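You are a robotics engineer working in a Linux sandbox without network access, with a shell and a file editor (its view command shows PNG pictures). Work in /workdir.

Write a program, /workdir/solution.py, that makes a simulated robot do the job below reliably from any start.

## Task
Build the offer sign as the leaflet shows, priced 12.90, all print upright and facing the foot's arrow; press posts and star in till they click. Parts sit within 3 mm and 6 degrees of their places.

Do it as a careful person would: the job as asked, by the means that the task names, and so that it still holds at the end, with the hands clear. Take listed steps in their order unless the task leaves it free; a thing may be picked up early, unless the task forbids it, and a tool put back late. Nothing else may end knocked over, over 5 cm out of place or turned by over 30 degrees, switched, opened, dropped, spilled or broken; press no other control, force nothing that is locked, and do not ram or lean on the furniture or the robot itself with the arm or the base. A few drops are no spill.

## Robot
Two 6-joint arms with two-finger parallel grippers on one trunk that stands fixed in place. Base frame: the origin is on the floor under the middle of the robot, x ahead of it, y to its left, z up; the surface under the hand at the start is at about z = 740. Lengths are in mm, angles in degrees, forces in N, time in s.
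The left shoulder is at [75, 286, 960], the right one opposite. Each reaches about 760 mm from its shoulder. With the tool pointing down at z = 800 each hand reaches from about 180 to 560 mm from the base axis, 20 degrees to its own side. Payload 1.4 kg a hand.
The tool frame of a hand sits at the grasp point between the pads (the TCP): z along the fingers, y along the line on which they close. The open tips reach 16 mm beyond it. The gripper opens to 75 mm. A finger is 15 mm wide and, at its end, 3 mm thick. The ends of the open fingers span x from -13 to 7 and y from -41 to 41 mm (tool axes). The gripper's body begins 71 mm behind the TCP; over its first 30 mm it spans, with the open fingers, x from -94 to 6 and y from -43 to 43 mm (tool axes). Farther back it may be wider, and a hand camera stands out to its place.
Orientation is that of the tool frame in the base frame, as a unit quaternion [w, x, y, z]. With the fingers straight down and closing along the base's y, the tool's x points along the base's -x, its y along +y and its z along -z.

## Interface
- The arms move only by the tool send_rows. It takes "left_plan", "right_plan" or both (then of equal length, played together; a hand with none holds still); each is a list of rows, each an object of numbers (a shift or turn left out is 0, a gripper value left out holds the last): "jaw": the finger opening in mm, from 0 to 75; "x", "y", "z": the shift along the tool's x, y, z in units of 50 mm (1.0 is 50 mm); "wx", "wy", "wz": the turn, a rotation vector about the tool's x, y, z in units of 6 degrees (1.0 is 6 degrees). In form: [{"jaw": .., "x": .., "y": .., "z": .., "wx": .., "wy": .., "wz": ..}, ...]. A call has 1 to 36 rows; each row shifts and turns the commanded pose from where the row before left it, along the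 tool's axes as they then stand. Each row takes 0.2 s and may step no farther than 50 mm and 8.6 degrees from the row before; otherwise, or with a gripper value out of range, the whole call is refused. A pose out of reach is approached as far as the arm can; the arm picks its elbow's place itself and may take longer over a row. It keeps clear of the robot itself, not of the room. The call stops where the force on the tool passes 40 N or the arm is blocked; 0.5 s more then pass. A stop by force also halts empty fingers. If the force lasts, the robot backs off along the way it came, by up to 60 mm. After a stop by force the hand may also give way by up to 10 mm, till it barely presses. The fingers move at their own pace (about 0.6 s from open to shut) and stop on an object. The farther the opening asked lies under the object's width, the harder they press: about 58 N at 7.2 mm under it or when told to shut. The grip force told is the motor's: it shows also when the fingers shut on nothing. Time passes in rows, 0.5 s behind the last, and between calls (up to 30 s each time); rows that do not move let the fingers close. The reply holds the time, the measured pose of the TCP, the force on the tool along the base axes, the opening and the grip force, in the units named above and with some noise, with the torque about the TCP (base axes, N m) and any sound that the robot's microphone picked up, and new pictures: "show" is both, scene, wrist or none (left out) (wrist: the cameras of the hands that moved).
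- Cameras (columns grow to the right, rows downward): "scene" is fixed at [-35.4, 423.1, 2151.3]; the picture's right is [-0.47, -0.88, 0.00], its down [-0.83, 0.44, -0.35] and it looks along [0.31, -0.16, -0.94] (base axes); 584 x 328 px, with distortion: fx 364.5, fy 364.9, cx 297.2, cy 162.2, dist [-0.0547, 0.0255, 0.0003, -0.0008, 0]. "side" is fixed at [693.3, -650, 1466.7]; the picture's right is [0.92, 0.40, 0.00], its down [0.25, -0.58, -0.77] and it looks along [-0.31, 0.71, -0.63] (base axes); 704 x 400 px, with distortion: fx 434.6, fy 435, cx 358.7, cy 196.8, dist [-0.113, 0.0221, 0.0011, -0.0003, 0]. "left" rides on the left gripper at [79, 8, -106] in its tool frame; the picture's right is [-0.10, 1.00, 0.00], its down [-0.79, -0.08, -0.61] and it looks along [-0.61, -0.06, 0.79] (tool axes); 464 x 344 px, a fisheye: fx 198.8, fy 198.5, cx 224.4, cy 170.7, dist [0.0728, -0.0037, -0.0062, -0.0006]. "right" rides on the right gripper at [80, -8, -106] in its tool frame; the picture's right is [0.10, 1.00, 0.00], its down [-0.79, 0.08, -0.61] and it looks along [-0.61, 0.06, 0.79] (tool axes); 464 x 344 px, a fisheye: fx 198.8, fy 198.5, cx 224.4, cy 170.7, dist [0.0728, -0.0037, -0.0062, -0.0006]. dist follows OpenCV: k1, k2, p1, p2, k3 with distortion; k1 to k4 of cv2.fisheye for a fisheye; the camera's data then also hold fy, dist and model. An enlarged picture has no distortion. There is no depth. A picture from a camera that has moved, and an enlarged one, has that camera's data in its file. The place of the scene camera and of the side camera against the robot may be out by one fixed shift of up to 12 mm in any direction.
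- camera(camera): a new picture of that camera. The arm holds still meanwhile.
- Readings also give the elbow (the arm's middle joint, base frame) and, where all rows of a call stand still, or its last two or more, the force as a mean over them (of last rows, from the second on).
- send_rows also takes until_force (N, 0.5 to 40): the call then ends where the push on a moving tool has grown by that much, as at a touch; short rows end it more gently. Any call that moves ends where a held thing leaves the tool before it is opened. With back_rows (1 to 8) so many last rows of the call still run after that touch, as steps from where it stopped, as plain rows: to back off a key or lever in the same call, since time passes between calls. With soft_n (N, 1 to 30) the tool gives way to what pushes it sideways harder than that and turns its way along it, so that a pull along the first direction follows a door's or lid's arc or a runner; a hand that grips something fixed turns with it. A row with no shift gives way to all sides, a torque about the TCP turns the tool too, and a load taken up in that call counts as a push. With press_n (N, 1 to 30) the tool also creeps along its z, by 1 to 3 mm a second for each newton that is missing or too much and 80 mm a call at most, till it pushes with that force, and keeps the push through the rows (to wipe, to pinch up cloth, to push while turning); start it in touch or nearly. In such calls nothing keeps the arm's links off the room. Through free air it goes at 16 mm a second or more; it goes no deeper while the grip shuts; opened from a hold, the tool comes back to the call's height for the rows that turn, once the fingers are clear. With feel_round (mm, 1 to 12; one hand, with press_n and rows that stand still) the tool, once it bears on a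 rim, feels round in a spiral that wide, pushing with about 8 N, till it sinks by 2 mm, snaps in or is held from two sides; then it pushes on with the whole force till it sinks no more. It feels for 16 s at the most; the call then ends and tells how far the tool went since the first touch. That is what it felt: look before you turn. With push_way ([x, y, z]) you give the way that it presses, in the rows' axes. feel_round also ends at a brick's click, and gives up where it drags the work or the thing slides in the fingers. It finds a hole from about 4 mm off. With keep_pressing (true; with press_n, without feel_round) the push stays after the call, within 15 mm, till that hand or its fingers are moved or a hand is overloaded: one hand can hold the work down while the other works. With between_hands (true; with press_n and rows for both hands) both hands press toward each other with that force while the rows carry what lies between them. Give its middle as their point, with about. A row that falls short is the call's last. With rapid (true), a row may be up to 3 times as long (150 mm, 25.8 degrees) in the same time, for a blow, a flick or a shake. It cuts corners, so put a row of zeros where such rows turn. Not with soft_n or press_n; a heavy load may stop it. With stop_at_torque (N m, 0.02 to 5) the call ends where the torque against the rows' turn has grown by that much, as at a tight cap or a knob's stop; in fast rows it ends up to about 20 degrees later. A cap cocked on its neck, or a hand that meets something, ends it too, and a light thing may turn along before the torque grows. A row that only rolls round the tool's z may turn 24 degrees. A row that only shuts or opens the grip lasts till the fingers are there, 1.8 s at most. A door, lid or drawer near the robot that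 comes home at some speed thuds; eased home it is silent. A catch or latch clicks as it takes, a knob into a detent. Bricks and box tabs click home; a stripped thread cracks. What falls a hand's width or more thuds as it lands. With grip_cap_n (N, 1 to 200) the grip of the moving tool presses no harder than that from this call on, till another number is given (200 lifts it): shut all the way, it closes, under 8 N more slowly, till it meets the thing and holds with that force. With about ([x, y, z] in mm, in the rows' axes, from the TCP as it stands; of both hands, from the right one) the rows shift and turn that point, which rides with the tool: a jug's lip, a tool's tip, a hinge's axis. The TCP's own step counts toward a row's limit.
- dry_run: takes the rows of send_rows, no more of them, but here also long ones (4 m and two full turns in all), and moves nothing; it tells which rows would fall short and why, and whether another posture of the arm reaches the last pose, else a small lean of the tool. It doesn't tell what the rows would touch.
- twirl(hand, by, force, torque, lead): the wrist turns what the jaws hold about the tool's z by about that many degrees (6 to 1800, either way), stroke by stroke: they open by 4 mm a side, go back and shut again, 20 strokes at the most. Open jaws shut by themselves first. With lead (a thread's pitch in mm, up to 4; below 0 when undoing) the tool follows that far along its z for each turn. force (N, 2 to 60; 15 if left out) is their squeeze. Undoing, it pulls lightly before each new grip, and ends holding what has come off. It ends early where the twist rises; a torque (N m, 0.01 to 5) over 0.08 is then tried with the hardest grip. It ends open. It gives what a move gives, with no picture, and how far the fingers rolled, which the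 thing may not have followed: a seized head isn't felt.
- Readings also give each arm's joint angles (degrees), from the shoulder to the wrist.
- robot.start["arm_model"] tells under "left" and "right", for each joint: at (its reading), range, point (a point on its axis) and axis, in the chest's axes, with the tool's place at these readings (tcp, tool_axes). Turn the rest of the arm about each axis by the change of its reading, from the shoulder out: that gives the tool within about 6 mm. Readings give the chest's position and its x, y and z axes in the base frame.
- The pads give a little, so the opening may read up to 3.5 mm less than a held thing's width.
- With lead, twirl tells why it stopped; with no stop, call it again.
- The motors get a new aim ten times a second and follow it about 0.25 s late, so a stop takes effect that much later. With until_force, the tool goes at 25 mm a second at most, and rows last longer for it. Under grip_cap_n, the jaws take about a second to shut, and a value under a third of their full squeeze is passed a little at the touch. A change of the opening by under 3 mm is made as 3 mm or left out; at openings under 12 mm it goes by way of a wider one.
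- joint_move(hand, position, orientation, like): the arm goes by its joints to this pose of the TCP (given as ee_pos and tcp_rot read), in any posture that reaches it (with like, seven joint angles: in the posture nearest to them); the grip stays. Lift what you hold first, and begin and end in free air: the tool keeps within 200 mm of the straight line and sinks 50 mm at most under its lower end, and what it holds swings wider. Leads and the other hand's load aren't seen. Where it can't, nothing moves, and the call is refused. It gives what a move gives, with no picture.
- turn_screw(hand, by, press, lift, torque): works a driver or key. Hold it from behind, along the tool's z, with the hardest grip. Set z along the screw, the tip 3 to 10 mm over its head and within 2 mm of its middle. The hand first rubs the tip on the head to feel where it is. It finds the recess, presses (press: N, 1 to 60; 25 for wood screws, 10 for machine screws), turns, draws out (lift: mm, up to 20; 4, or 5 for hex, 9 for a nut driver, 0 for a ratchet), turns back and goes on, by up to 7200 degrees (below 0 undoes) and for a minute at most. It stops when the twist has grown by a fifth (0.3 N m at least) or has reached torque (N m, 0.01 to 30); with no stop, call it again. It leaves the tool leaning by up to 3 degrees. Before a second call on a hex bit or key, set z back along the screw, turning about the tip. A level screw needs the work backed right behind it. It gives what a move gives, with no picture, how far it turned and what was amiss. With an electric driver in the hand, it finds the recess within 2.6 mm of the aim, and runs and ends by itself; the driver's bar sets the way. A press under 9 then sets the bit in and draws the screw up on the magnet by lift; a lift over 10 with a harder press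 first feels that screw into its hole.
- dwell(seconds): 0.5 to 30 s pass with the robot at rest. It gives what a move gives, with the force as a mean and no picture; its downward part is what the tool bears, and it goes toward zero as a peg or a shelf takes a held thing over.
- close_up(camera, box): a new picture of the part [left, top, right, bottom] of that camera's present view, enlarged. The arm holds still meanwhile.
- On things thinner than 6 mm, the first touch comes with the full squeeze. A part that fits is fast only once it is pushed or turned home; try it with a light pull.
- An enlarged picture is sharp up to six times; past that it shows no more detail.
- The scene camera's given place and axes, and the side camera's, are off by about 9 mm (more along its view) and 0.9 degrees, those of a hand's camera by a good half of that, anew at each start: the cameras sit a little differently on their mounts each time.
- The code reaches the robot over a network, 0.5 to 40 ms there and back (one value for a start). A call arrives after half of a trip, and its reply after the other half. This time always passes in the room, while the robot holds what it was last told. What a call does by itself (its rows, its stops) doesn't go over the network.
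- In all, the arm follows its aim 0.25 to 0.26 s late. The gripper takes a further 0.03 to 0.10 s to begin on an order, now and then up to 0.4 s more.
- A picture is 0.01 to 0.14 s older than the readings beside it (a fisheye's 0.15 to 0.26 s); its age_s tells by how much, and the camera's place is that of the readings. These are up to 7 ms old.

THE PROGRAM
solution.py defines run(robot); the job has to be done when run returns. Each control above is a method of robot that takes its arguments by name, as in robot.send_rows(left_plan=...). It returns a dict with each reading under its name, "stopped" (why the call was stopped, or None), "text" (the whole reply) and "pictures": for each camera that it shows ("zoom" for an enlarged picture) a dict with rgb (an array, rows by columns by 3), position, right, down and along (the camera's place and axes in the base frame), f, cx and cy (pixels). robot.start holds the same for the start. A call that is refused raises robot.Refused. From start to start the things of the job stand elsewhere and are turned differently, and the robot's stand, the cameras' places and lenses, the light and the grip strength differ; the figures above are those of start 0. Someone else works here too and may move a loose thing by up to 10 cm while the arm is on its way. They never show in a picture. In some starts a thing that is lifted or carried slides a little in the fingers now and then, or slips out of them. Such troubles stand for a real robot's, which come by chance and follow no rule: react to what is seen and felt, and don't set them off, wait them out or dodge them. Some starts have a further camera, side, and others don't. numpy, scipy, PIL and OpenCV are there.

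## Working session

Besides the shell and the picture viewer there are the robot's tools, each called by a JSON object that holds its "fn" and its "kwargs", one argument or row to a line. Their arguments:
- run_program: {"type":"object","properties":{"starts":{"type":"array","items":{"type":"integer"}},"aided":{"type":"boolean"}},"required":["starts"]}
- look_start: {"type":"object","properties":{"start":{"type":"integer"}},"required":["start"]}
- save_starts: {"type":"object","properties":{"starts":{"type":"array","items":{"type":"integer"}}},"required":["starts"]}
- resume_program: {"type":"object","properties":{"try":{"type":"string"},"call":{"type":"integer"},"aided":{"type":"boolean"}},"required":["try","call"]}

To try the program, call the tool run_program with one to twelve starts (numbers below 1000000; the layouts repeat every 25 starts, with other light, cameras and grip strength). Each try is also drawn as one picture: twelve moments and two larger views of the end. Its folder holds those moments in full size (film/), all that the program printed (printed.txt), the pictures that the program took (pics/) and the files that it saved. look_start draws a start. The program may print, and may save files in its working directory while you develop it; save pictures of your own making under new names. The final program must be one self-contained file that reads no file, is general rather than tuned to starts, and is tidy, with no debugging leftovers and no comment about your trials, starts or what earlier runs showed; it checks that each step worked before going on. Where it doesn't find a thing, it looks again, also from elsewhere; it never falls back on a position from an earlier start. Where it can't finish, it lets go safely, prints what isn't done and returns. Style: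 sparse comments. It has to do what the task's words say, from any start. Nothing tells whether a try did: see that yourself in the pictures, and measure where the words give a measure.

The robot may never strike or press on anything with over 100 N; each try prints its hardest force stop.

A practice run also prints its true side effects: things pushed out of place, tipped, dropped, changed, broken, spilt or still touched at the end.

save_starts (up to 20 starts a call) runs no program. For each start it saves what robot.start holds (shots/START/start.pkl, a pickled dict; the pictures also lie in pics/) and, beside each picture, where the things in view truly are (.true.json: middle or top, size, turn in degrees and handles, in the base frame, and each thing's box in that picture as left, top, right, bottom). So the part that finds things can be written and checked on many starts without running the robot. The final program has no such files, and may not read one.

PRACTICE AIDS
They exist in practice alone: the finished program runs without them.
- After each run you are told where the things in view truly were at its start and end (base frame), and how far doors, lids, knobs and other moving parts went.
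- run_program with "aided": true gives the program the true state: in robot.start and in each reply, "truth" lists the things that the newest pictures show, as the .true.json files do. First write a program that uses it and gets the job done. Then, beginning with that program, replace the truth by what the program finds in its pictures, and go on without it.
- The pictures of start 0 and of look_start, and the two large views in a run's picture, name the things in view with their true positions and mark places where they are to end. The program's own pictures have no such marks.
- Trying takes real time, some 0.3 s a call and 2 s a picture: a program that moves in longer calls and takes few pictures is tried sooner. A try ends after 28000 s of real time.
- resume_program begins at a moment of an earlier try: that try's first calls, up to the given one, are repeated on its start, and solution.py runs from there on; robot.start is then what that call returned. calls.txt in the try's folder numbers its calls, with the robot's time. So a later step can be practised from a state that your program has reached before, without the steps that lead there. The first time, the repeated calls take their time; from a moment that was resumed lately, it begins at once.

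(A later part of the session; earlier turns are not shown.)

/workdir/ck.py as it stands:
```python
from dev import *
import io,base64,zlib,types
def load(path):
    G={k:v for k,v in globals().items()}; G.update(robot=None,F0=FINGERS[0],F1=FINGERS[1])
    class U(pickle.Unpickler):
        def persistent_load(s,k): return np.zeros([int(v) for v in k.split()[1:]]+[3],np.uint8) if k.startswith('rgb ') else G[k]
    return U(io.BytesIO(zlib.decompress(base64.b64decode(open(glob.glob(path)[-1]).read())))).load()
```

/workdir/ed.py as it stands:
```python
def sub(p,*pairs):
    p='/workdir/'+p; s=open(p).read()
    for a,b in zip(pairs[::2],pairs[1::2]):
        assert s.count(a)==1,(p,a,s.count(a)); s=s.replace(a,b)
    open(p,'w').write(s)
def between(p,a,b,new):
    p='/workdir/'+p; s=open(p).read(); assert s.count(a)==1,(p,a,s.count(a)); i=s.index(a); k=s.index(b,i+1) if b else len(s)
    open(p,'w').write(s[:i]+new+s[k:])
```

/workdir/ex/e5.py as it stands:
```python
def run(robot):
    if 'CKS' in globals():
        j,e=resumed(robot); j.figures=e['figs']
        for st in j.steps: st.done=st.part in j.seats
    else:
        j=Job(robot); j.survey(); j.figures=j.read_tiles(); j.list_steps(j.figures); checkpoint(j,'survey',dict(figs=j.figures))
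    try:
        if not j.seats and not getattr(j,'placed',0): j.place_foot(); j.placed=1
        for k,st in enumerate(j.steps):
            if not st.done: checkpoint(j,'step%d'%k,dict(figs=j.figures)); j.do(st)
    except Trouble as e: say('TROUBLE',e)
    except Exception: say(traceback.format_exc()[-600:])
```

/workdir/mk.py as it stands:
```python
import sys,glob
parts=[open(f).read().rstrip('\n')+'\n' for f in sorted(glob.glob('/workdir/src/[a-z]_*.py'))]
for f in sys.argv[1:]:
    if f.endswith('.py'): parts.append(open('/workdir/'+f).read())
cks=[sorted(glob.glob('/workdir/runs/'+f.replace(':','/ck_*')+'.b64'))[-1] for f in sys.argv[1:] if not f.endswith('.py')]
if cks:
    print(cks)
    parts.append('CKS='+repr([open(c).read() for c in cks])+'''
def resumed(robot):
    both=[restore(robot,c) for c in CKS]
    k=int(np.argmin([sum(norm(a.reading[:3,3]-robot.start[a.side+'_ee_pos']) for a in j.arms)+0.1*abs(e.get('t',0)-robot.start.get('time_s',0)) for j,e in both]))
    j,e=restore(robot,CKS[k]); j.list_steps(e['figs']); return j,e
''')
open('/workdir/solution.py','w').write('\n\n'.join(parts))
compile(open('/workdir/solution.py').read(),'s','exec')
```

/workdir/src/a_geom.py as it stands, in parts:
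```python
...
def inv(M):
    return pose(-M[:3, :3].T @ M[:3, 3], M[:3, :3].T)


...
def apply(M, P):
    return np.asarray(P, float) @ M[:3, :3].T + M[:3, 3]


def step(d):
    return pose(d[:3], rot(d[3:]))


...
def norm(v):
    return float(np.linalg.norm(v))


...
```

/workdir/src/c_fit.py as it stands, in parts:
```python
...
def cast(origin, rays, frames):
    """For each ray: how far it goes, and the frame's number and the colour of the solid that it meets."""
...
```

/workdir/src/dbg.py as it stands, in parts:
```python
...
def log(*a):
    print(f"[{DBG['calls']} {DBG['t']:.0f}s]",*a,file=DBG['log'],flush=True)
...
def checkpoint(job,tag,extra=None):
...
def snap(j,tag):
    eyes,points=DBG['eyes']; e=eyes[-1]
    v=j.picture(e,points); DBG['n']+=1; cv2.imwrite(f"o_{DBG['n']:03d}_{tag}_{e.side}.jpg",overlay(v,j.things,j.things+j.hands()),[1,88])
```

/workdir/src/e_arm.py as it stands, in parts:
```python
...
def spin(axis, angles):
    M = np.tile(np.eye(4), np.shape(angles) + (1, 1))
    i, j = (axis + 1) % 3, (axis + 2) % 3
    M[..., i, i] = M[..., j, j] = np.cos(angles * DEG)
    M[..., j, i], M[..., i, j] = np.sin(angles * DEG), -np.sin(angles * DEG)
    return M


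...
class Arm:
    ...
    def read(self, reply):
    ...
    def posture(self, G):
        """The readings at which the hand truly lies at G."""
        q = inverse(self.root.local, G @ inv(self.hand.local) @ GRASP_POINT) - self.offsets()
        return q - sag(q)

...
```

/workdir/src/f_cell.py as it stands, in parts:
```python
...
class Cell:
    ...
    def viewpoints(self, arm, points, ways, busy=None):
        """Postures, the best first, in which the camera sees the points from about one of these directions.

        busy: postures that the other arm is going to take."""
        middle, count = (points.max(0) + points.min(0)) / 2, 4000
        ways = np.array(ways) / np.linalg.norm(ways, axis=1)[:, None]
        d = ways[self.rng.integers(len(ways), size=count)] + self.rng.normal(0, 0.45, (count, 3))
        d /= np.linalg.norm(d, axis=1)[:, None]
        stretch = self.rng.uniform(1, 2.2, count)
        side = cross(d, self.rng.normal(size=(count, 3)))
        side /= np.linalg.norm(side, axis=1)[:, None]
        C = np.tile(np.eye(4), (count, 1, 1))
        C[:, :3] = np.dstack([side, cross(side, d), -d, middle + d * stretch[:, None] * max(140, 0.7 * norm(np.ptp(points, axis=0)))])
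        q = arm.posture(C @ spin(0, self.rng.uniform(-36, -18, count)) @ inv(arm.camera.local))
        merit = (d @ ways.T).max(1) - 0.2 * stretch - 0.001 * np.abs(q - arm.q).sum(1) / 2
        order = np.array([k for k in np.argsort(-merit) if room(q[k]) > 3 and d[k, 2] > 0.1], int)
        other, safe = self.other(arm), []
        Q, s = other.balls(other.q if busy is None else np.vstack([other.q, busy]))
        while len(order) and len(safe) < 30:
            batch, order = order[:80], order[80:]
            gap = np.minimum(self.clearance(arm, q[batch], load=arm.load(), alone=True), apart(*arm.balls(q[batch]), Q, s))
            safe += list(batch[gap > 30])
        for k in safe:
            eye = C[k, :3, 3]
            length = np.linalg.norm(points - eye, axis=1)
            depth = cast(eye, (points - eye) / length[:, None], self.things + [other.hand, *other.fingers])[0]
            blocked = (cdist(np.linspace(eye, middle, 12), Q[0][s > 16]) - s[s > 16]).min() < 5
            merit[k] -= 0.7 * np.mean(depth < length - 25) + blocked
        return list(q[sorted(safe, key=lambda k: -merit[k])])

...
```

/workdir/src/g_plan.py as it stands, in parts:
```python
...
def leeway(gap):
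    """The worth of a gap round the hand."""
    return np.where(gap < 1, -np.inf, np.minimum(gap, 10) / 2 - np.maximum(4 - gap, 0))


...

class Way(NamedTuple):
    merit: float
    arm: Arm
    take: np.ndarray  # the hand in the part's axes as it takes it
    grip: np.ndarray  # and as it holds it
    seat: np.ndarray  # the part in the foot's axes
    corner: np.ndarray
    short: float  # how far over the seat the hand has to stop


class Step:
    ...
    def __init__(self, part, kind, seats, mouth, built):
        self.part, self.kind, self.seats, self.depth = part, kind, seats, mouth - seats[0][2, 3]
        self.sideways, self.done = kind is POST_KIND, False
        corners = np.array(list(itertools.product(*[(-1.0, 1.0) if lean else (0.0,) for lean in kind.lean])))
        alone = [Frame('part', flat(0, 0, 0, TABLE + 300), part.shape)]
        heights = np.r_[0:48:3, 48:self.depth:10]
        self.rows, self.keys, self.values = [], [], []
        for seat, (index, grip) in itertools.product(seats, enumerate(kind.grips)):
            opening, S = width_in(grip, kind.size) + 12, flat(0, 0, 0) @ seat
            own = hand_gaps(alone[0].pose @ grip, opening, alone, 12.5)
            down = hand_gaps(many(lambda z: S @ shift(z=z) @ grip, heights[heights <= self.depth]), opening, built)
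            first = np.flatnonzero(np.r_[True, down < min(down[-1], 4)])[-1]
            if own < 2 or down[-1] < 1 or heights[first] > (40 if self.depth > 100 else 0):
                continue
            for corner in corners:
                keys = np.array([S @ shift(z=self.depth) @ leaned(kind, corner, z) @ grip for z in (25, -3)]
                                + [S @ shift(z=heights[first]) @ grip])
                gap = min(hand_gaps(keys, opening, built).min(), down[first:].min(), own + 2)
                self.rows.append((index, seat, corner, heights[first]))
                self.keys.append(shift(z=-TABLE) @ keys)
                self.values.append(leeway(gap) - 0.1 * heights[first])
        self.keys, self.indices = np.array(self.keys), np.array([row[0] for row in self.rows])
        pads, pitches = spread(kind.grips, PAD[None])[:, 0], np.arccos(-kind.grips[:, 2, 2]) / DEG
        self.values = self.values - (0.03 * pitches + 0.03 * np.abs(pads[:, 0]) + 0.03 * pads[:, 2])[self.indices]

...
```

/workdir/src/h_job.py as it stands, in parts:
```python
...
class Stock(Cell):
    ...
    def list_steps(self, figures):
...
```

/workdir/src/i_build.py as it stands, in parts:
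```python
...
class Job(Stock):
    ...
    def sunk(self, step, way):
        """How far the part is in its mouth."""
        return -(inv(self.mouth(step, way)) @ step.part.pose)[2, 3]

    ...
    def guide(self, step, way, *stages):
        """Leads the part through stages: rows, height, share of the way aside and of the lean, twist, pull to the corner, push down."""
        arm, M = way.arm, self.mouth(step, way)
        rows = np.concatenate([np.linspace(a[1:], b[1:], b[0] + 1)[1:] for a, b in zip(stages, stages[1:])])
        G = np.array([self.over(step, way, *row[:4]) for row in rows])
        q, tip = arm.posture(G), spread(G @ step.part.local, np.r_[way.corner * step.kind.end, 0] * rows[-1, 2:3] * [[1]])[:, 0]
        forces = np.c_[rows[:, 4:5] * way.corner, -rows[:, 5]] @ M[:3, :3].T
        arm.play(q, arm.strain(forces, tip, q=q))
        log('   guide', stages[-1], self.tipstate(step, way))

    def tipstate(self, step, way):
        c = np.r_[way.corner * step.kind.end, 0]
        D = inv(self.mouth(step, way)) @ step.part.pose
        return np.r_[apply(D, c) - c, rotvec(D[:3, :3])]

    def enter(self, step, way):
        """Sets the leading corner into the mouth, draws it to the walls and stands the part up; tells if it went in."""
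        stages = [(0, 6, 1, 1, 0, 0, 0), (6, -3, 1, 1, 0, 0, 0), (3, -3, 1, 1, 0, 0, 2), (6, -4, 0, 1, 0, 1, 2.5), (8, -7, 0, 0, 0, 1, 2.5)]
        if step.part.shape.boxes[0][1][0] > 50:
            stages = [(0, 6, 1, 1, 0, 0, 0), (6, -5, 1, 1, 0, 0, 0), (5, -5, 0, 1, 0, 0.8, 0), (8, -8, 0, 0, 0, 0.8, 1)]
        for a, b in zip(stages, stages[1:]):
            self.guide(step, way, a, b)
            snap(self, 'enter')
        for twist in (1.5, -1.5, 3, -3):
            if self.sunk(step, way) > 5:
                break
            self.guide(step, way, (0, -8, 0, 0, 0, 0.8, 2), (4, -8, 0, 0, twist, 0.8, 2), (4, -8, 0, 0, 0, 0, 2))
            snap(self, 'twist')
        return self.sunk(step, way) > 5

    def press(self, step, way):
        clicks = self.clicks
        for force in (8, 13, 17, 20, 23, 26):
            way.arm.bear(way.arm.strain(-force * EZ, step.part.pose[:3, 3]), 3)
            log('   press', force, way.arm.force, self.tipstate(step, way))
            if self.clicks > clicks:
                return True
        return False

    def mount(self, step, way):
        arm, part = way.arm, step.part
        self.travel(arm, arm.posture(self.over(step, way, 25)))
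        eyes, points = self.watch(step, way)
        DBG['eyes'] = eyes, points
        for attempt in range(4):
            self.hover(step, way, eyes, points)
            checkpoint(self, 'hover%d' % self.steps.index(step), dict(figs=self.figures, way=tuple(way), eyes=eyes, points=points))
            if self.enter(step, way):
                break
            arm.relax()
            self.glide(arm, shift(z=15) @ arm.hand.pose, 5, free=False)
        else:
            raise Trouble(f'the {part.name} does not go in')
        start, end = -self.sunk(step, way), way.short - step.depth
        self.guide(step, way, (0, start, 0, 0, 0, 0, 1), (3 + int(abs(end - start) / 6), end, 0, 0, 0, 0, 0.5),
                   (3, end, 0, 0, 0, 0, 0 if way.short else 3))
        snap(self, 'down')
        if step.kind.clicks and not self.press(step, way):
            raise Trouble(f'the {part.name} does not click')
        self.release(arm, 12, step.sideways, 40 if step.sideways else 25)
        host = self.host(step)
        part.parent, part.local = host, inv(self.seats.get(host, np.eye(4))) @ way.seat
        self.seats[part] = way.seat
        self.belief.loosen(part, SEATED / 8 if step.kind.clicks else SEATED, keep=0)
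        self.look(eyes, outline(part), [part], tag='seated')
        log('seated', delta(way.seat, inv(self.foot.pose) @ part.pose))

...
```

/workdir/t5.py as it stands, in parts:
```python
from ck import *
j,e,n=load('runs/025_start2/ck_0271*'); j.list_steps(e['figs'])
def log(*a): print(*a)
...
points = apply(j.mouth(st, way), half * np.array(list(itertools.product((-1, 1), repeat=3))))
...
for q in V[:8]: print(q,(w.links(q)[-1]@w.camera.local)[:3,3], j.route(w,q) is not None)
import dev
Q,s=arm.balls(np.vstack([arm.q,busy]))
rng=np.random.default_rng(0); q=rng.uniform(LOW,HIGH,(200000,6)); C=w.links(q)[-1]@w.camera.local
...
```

```bash
cd /workdir && python3 - <<'E'
from ed import *
sub('src/f_cell.py',"(points.max(0) + points.min(0)) / 2, 4000","(points.max(0) + points.min(0)) / 2, 12000",
"self.rng.normal(0, 0.45, (count, 3))","self.rng.normal(0, 0.5, (count, 3))",
"stretch = self.rng.uniform(1, 2.2, count)","stretch, askance = self.rng.uniform(1, 2.4, count), self.rng.uniform(-35, 35, count)",
"q = arm.posture(C @ spin(0, self.rng.uniform(-36, -18, count)) @ inv(arm.camera.local))",
"q = arm.posture(C @ spin(0, self.rng.uniform(-36, -12, count)) @ spin(1, askance) @ inv(arm.camera.local))",
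"- 0.2 * stretch - 0.001 * np.abs(q - arm.q).sum(1) / 2","- 0.2 * stretch - (askance / 90) ** 2 - np.abs(q - arm.q).sum(1) / 2000")
sub('src/g_plan.py',"                self.values.append(leeway(gap) - 0.1 * heights[first])",
"                self.values.append(leeway(gap) - 0.1 * heights[first] - 8 * hidden(keys[1] @ inv(grip), kind, keys[1], built))",
"class Way(NamedTuple):",'''def hidden(M, kind, G, things):
    """The share of a part's end that these things hide from the camera of the hand at G."""
    eye = apply(G, (80, 0, -106))
    d = apply(M, [(x * kind.end[0], y, z) for x in (-0.8, 0, 0.8) for y in (-4, 4) for z in (8, 20)]) - eye
    length = np.linalg.norm(d, axis=1)
    return np.mean(cast(eye, d / length[:, None], things)[0] < length - 12)


class Way(NamedTuple):''')
E
python3 - <<'E'
import re
s=open('/workdir/t5.py').read(); s=s[:s.index('import dev')]; s=s.replace("j.list_steps(e['figs'])","t=time.time(); j.list_steps(e['figs']); print(time.time()-t)"); open('/workdir/t5.py','w').write(s)
E
python3 t5.py
```

```text
2.156094789505005
== tile right m22 x6 z56 yaw-0 p10 r0 s0 [1. 1.]
32 0.5373306274414062 [321.34   9.51 838.99]
[-56.06 -40.71 147.3   41.67 -23.06 -90.4 ] [ 96.79  94.88 994.19] True
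[ -7.89  41.11  99.47  40.58  55.19 -87.89] [421.66 128.72 994.77] True
[-11.82 -14.74 127.39  60.51  19.59 -59.49] [ 181.52  156.6  1067.02] True
[  -5.79   35.9    78.85   71.44   40.37 -102.83] [ 480.3   126.62 1078.09] True
[ -8.19  50.31  84.05  67.71  41.   -93.61] [459.95 110.02 959.16] True
[-53.94 -42.23 135.37  55.34 -17.57 -80.58] [  79.86  117.81 1044.83] True
[-27.71 -47.61 146.4   47.51  11.26 -77.2 ] [ 101.96  136.55 1045.75] True
[ -6.43  60.6   72.11  78.83  67.72 -16.93] [383.86 192.53 962.78] True
```

```bash
cd /workdir && python3 - <<'E'
from ed import *
between('src/i_build.py',"    def enter(self, step, way):","    def press(self",'''    def enter(self, step, way):
        """Sets the leading corner into the mouth, draws it to the walls and stands the part up; tells if it went in."""
        if not step.kind.lean[1]:
            self.guide(step, way, (0, 6, 1, 1, 0, 0, 0), (6, -5, 1, 1, 0, 0, 0), (5, -5, 0, 1, 0, 0.8, 0), (8, -8, 0, 0, 0, 0.8, 1))
        else:
            stage = (2, -3, 1, 1, 0, 0, 1.5)
            self.guide(step, way, (0, 6, 1, 1, 0, 0, 0), (6, -3, 1, 1, 0, 0, 0), stage)
            snap(self, 'set')
            for pull in (1.2, 2, 2.8):
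                self.guide(step, way, stage, (5, -2, 0, 1, 0, pull, 0.3))
                stage = (3, -6, 0, 1, 0, pull, 2)
                self.guide(step, way, (5, -2, 0, 1, 0, pull, 0.3), stage)
                snap(self, 'slid')
                if self.sunk(step, way) > 3:
                    break
            self.guide(step, way, stage, (8, -7, 0, 0, 0, 1, 2.5))
        snap(self, 'up')
        for twist in (1.5, -1.5, 3, -3):
            if self.sunk(step, way) > 5:
                break
            self.guide(step, way, (0, -8, 0, 0, 0, 0.8, 2), (4, -8, 0, 0, twist, 0.8, 2), (4, -8, 0, 0, 0, 0, 2))
            snap(self, 'twist')
        return self.sunk(step, way) > 5

''')
sub('src/i_build.py',"        log('   guide', stages[-1], self.tipstate(step, way))","        log('   guide', np.array(stages[-1]), self.tipstate(step, way))",
"            checkpoint(self, 'hover%d' % self.steps.index(step), dict(figs=self.figures, way=tuple(way), eyes=eyes, points=points))\n","")
E
python3 mk.py src/dbg.py ex/e5.py 025_start2:step4 025_start0:step1
```

```text
['/workdir/runs/025_start2/ck_0271_step4.b64', '/workdir/runs/025_start0/ck_0137_step1.b64']
```

{"fn": "resume_program", "kwargs": {
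  "try": "025_start2",
  "call": 271,
  "aided": true
}}

```text
start 2: the program ran to its end; ended at 605 s after 126 calls; force stops 0; side effects: sign two is still touched; picture: runs/026_start2/film.png
truly, at the start (base frame, mm): sign foot middle [467.0, 113.0, 757.0], turned 90.0 degrees; name slat middle [504.0, 426.0, 769.0], turned -100.0 degrees; header slat middle [558.0, 416.0, 769.0], turned -100.0 degrees; price cassette middle [357.0, 371.0, 778.0], turned -90.0 degrees; figure nine tile middle [443.0, -175.0, 780.0], turned -77.0 degrees; figure one tile middle [475.0, -311.0, 780.0], turned -77.0 degrees; figure zero tile middle [505.0, -160.0, 780.0], turned -77.0 degrees; figure two tile middle [521.0, -228.0, 780.0], turned -77.0 degrees; top rail middle [331.0, 98.0, 749.0], turned 79.0 degrees; sign post middle [669.0, -281.0, 846.0], turned -89.0 degrees; sign post middle [668.0, -201.0, 846.0], turned -89.0 degrees; sale star middle [449.0, 435.0, 788.0], turned -100.0 degrees; end cap middle [349.0, -632.0, 751.0], turned -178.0 degrees; end cap middle [409.0, -632.0, 751.0], turned -178.0 degrees; figure five tile middle [459.0, -243.0, 780.0], turned -77.0 degrees; figure seven tile middle [537.0, -296.0, 780.0], turned -77.0 degrees
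truly, at the end (base frame, mm): sign foot middle [319.0, 78.0, 757.0], turned 90.0 degrees; name slat middle [319.0, 78.0, 795.0], turned 90.0 degrees; header slat middle [558.0, 416.0, 769.0], turned -100.0 degrees; price cassette middle [319.0, 78.0, 854.0], turned 90.0 degrees; figure nine tile middle [443.0, -175.0, 780.0], turned -77.0 degrees; figure one tile middle [319.0, 11.0, 856.0], turned 90.0 degrees; figure zero tile middle [505.0, -160.0, 780.0], turned -77.0 degrees; figure two tile middle [67.0, -108.0, 142.0], turned 108.0 degrees; top rail middle [355.0, -257.0, 749.0], turned 100.0 degrees; sign post middle [318.0, 184.0, 851.0], turned -89.0 degrees; sign post middle [319.0, -28.0, 851.0], turned -89.0 degrees; sale star middle [449.0, 435.0, 788.0], turned -100.0 degrees; slat block middle [504.0, 426.0, 750.0], turned -100.0 degrees; figure five tile middle [459.0, -243.0, 780.0], turned -77.0 degrees; tile block middle [490.0, -236.0, 751.0], turned -77.0 degrees; figure seven tile middle [537.0, -296.0, 780.0], turned -77.0 degrees
[397 605s] TROUBLE the tile is not where it was
```

{"fn": "resume_program", "kwargs": {
  "try": "025_start0",
  "call": 137,
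  "aided": true
}}

```text
start 0: the program ran to its end; ended at 1058 s after 641 calls; force stops 0; side effects: none; picture: runs/027_start0/film.png
truly, at the start (base frame, mm): sign foot middle [600.0, -85.0, 757.0], turned -161.0 degrees; name slat middle [457.0, 279.0, 769.0], turned -62.0 degrees; header slat middle [506.0, 306.0, 769.0], turned -62.0 degrees; price cassette middle [270.0, 434.0, 778.0], turned -92.0 degrees; figure nine tile middle [259.0, -129.0, 780.0], turned -76.0 degrees; figure one tile middle [293.0, -265.0, 780.0], turned -76.0 degrees; figure zero tile middle [321.0, -113.0, 780.0], turned -76.0 degrees; figure two tile middle [338.0, -181.0, 780.0], turned -76.0 degrees; top rail middle [384.0, 67.0, 749.0], turned -12.0 degrees; sign post middle [521.0, -327.0, 846.0], turned -121.0 degrees; sign post middle [563.0, -258.0, 846.0], turned -121.0 degrees; sale star middle [409.0, 253.0, 788.0], turned -62.0 degrees; figure five tile middle [276.0, -197.0, 780.0], turned -76.0 degrees; figure seven tile middle [355.0, -249.0, 780.0], turned -76.0 degrees; tile block middle [307.0, -189.0, 751.0], turned -76.0 degrees; post block middle [542.0, -292.0, 757.0], turned -121.0 degrees
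truly, at the end (base frame, mm): sign foot middle [356.0, 32.0, 757.0], turned -162.0 degrees; name slat middle [356.0, 32.0, 795.0], turned -162.0 degrees; header slat middle [357.0, 32.0, 913.0], turned -162.0 degrees; price cassette middle [356.0, 32.0, 854.0], turned -162.0 degrees; figure nine tile middle [333.0, 24.0, 856.0], turned -162.0 degrees; figure one tile middle [420.0, 53.0, 856.0], turned -162.0 degrees; figure zero tile middle [293.0, 12.0, 856.0], turned -162.0 degrees; figure two tile middle [379.0, 39.0, 856.0], turned -162.0 degrees; top rail middle [355.0, 32.0, 945.0], turned 18.0 degrees; sign post middle [255.0, -1.0, 851.0], turned 18.0 degrees; sign post middle [457.0, 65.0, 851.0], turned -162.0 degrees; sale star middle [355.0, 32.0, 983.0], turned -162.0 degrees; tile block middle [307.0, -189.0, 751.0], turned -76.0 degrees; figure five tile middle [276.0, -197.0, 780.0], turned -76.0 degrees; figure seven tile middle [355.0, -249.0, 780.0], turned -76.0 degrees; slat block middle [457.0, 279.0, 750.0], turned -62.0 degrees
[778 1058s] TROUBLE the star is not where it was
```

```bash
cd /workdir && cut -c1-200 runs/026_start2/log.txt | tail -75
```

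```text
[271 0s] == tile right m22 x6 z56 yaw-0 p10 r0 s0 [1. 1.]
[276 464s]   fit#1 near d2.5 tileb 0.87 tile 0.71 tile 0.69 tile 0.65 tile 0.62 postb 0.72 top  0.90
[278 466s]   fit#2 close d3.1 tileb 0.90 tile 0.64
[280 468s] grasp miss [ 0.7 -0.1  1.3  0.2 -0.1 -0.1]
[281 470s] shut 4.1 [ 0.8  0.2  1.4  0.  -0.1 -0. ]
[283 474s] lifted 4.1 [ 0.4 -0.7  1.5  0.3  0.1 -0. ]
[284 474s]   fit#3 held d3.5 tileb 0.92 tile 0.54
[284 474s] in hand [ 2.  -0.4 -0.6  0.1 -0.  -0.3]
[290 491s]   fit#4 hover d6.0 foot 0.75 tile 0.39 post 0.81 pricc 0.64 names 0.68 tileb 0.74 tile 0.63 tile 0.51 tile 0.54 postb 0.70
[299 498s]   fit#6 mouth d9.7 foot 0.77 tile 0.69 post 0.35 pricc 0.44 names 0.71
[299 498s] hover miss 1.2 seen [ 0.5  2.  -0.7  0.3  0.4  0.2] at [-2.4 -0.9  6.5 -9.7  6.3  0.4] in hand [-1.2 -0.6  2.4  0.1 -0.4 -0.2]
[308 504s]   fit#8 mouth d5.9 foot 0.77 tile 0.70 post 0.22 pricc 0.40 names 0.71
[308 504s] hover miss 1.9 seen [ 0.   0.3 -0.4  0.1  0.  -0.1] at [-2.1 -1.8  7.5 -9.9  5.6 -0. ] in hand [-1.2 -0.6  2.4  0.1 -0.3 -0.2]
[317 510s]   fit#10 mouth d3.4 foot 0.77 tile 0.68 post 0.39 pricc 0.49 names 0.31
[317 510s] hover miss 2.4 seen [ 0.2  0.2 -0.1 -0.   0.   0. ] at [-2.4 -1.6  3.  -9.7  6.   0. ] in hand [-1.3 -0.6  2.4  0.1 -0.3 -0.2]
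[318 512s]    guide [ 2.  -3.   1.   1.   0.   0.   1.5] [-1.   0.2 -2.2 -9.9  5.3 -0.1]
[320 514s]    guide [ 5.  -2.   0.   1.   0.   1.2  0.3] [ 1.2  1.7 -4.3 -9.8  6.1 -0.4]
[321 515s]    guide [ 3.  -6.   0.   1.   0.   1.2  2. ] [ 2.2  1.8 -5.5 -9.8  5.7 -0.4]
[323 518s]    guide [ 8.  -7.   0.   0.   0.   1.   2.5] [  2.6   1.6 -10.2  -0.    0.    0.1]
[325 520s]    guide [  3. -12.   0.   0.   0.   0.   3.] [  2.2   0.6 -12.3  -0.2  -0.1  -0.1]
[332 525s]   fit#16 seated d4.9 foot 0.83 post 0.59 tile 0.38 pricc 0.19
[332 525s] seated [ 1.2  0.3 -1.   0.5  0.1 -0.4]
[332 525s] == tile right m25 x0 z56 yaw-0 p10 r0 s0 [-1.  1.]
[337 542s]   fit#18 near d2.3 tileb 0.82 tile 0.67 tile 0.55 tile 0.58 tile 0.43 tile 0.46 postb 0.74 top  0.83
[339 544s]   fit#19 close d2.0 tileb 0.87 tile 0.58 tile 0.47
[342 547s] grasp miss [ 0.9  0.5 -0.1 -0.   0.   0.2]
[343 548s] shut 4.1 [ 1.5  0.4  1.5 -0.1 -0.1  0. ]
[345 553s] lifted 4.1 [ 0.7 -1.4  0.5  0.1 -0.  -0. ]
[346 553s]   fit#20 held d3.7 tileb 0.88 tile 0.53
[346 553s] in hand [ 3.4 -0.4 -1.9  0.1 -0.1 -0.2]
[352 568s]   fit#21 hover d5.2 foot 0.85 slatb 0.61 tile 0.46 tile 0.70 post 0.69 pricc 0.51 names 0.77
[361 575s]   fit#23 mouth d6.4 foot 0.78 tile 0.10 tile 0.75 post 0.47 pricc 0.20 names 0.83
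[361 575s] hover miss 4.2 seen [ 0.2  2.4 -1.1  0.2  0.1  0.5] at [ 6.9 -1.2  9.9 -9.9 -6.9  0.5] in hand [-0.8 -0.5 -2.1  0.   0.3 -0.2]
[370 581s]   fit#25 mouth d5.0 foot 0.80 tile 0.06 tile 0.71 post 0.67 pricc 0.21 names 0.74
[370 581s] hover miss 3.5 seen [ 0.   0.6 -0.1  0.1 -0.2  0. ] at [  6.4  -3.1  10.  -10.2  -6.7   0.2] in hand [-0.7 -0.5 -1.9  0.   0.3 -0.2]
[379 586s]   fit#27 mouth d5.1 foot 0.79 tile 0.07 tile 0.71 post 0.72 post 0.24 pricc 0.23 names 0.83
[379 586s] hover miss 3.1 seen [ 0.1 -0.5 -0.   0.  -0.1 -0. ] at [  5.6  -4.3   9.9 -10.5  -6.6  -0.1] in hand [-0.8 -0.5 -1.9  0.   0.3 -0.3]
[380 589s]    guide [ 2.  -3.   1.   1.   0.   0.   1.5] [  6.4  -4.8   9.8 -10.6  -7.   -0.1]
[382 591s]    guide [ 5.  -2.   0.   1.   0.   1.2  0.3] [  7.1  -3.9   9.4 -11.2  -8.    0. ]
[383 592s]    guide [ 3.  -6.   0.   1.   0.   1.2  2. ] [  7.2  -4.2   9.9 -11.5  -7.9  -0.2]
[385 594s]    guide [ 5.  -2.   0.   1.   0.   2.   0.3] [-16.3  13.6  -2.1  -7.3  -3.1  -0.1]
[386 595s]    guide [ 3 -6  0  1  0  2  2] [-29.8  23.9 -19.7  -5.4  -0.5   0.2]
[388 598s]    guide [ 8.  -7.   0.   0.   0.   1.   2.5] [-14.3  14.8 -15.1   3.3   2.9  -0.6]
[390 600s]    guide [  3. -12.   0.   0.   0.   0.   3.] [ -6.4  10.  -17.2   2.    1.6   0.1]
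[394 603s]    ! send_rows None ['heard: thud']
[397 605s]   fit#34 seated d4.8 foot 0.81 tile 0.37 tile 0.02 pricc 0.19
[397 605s] TROUBLE the tile is not where it was
```

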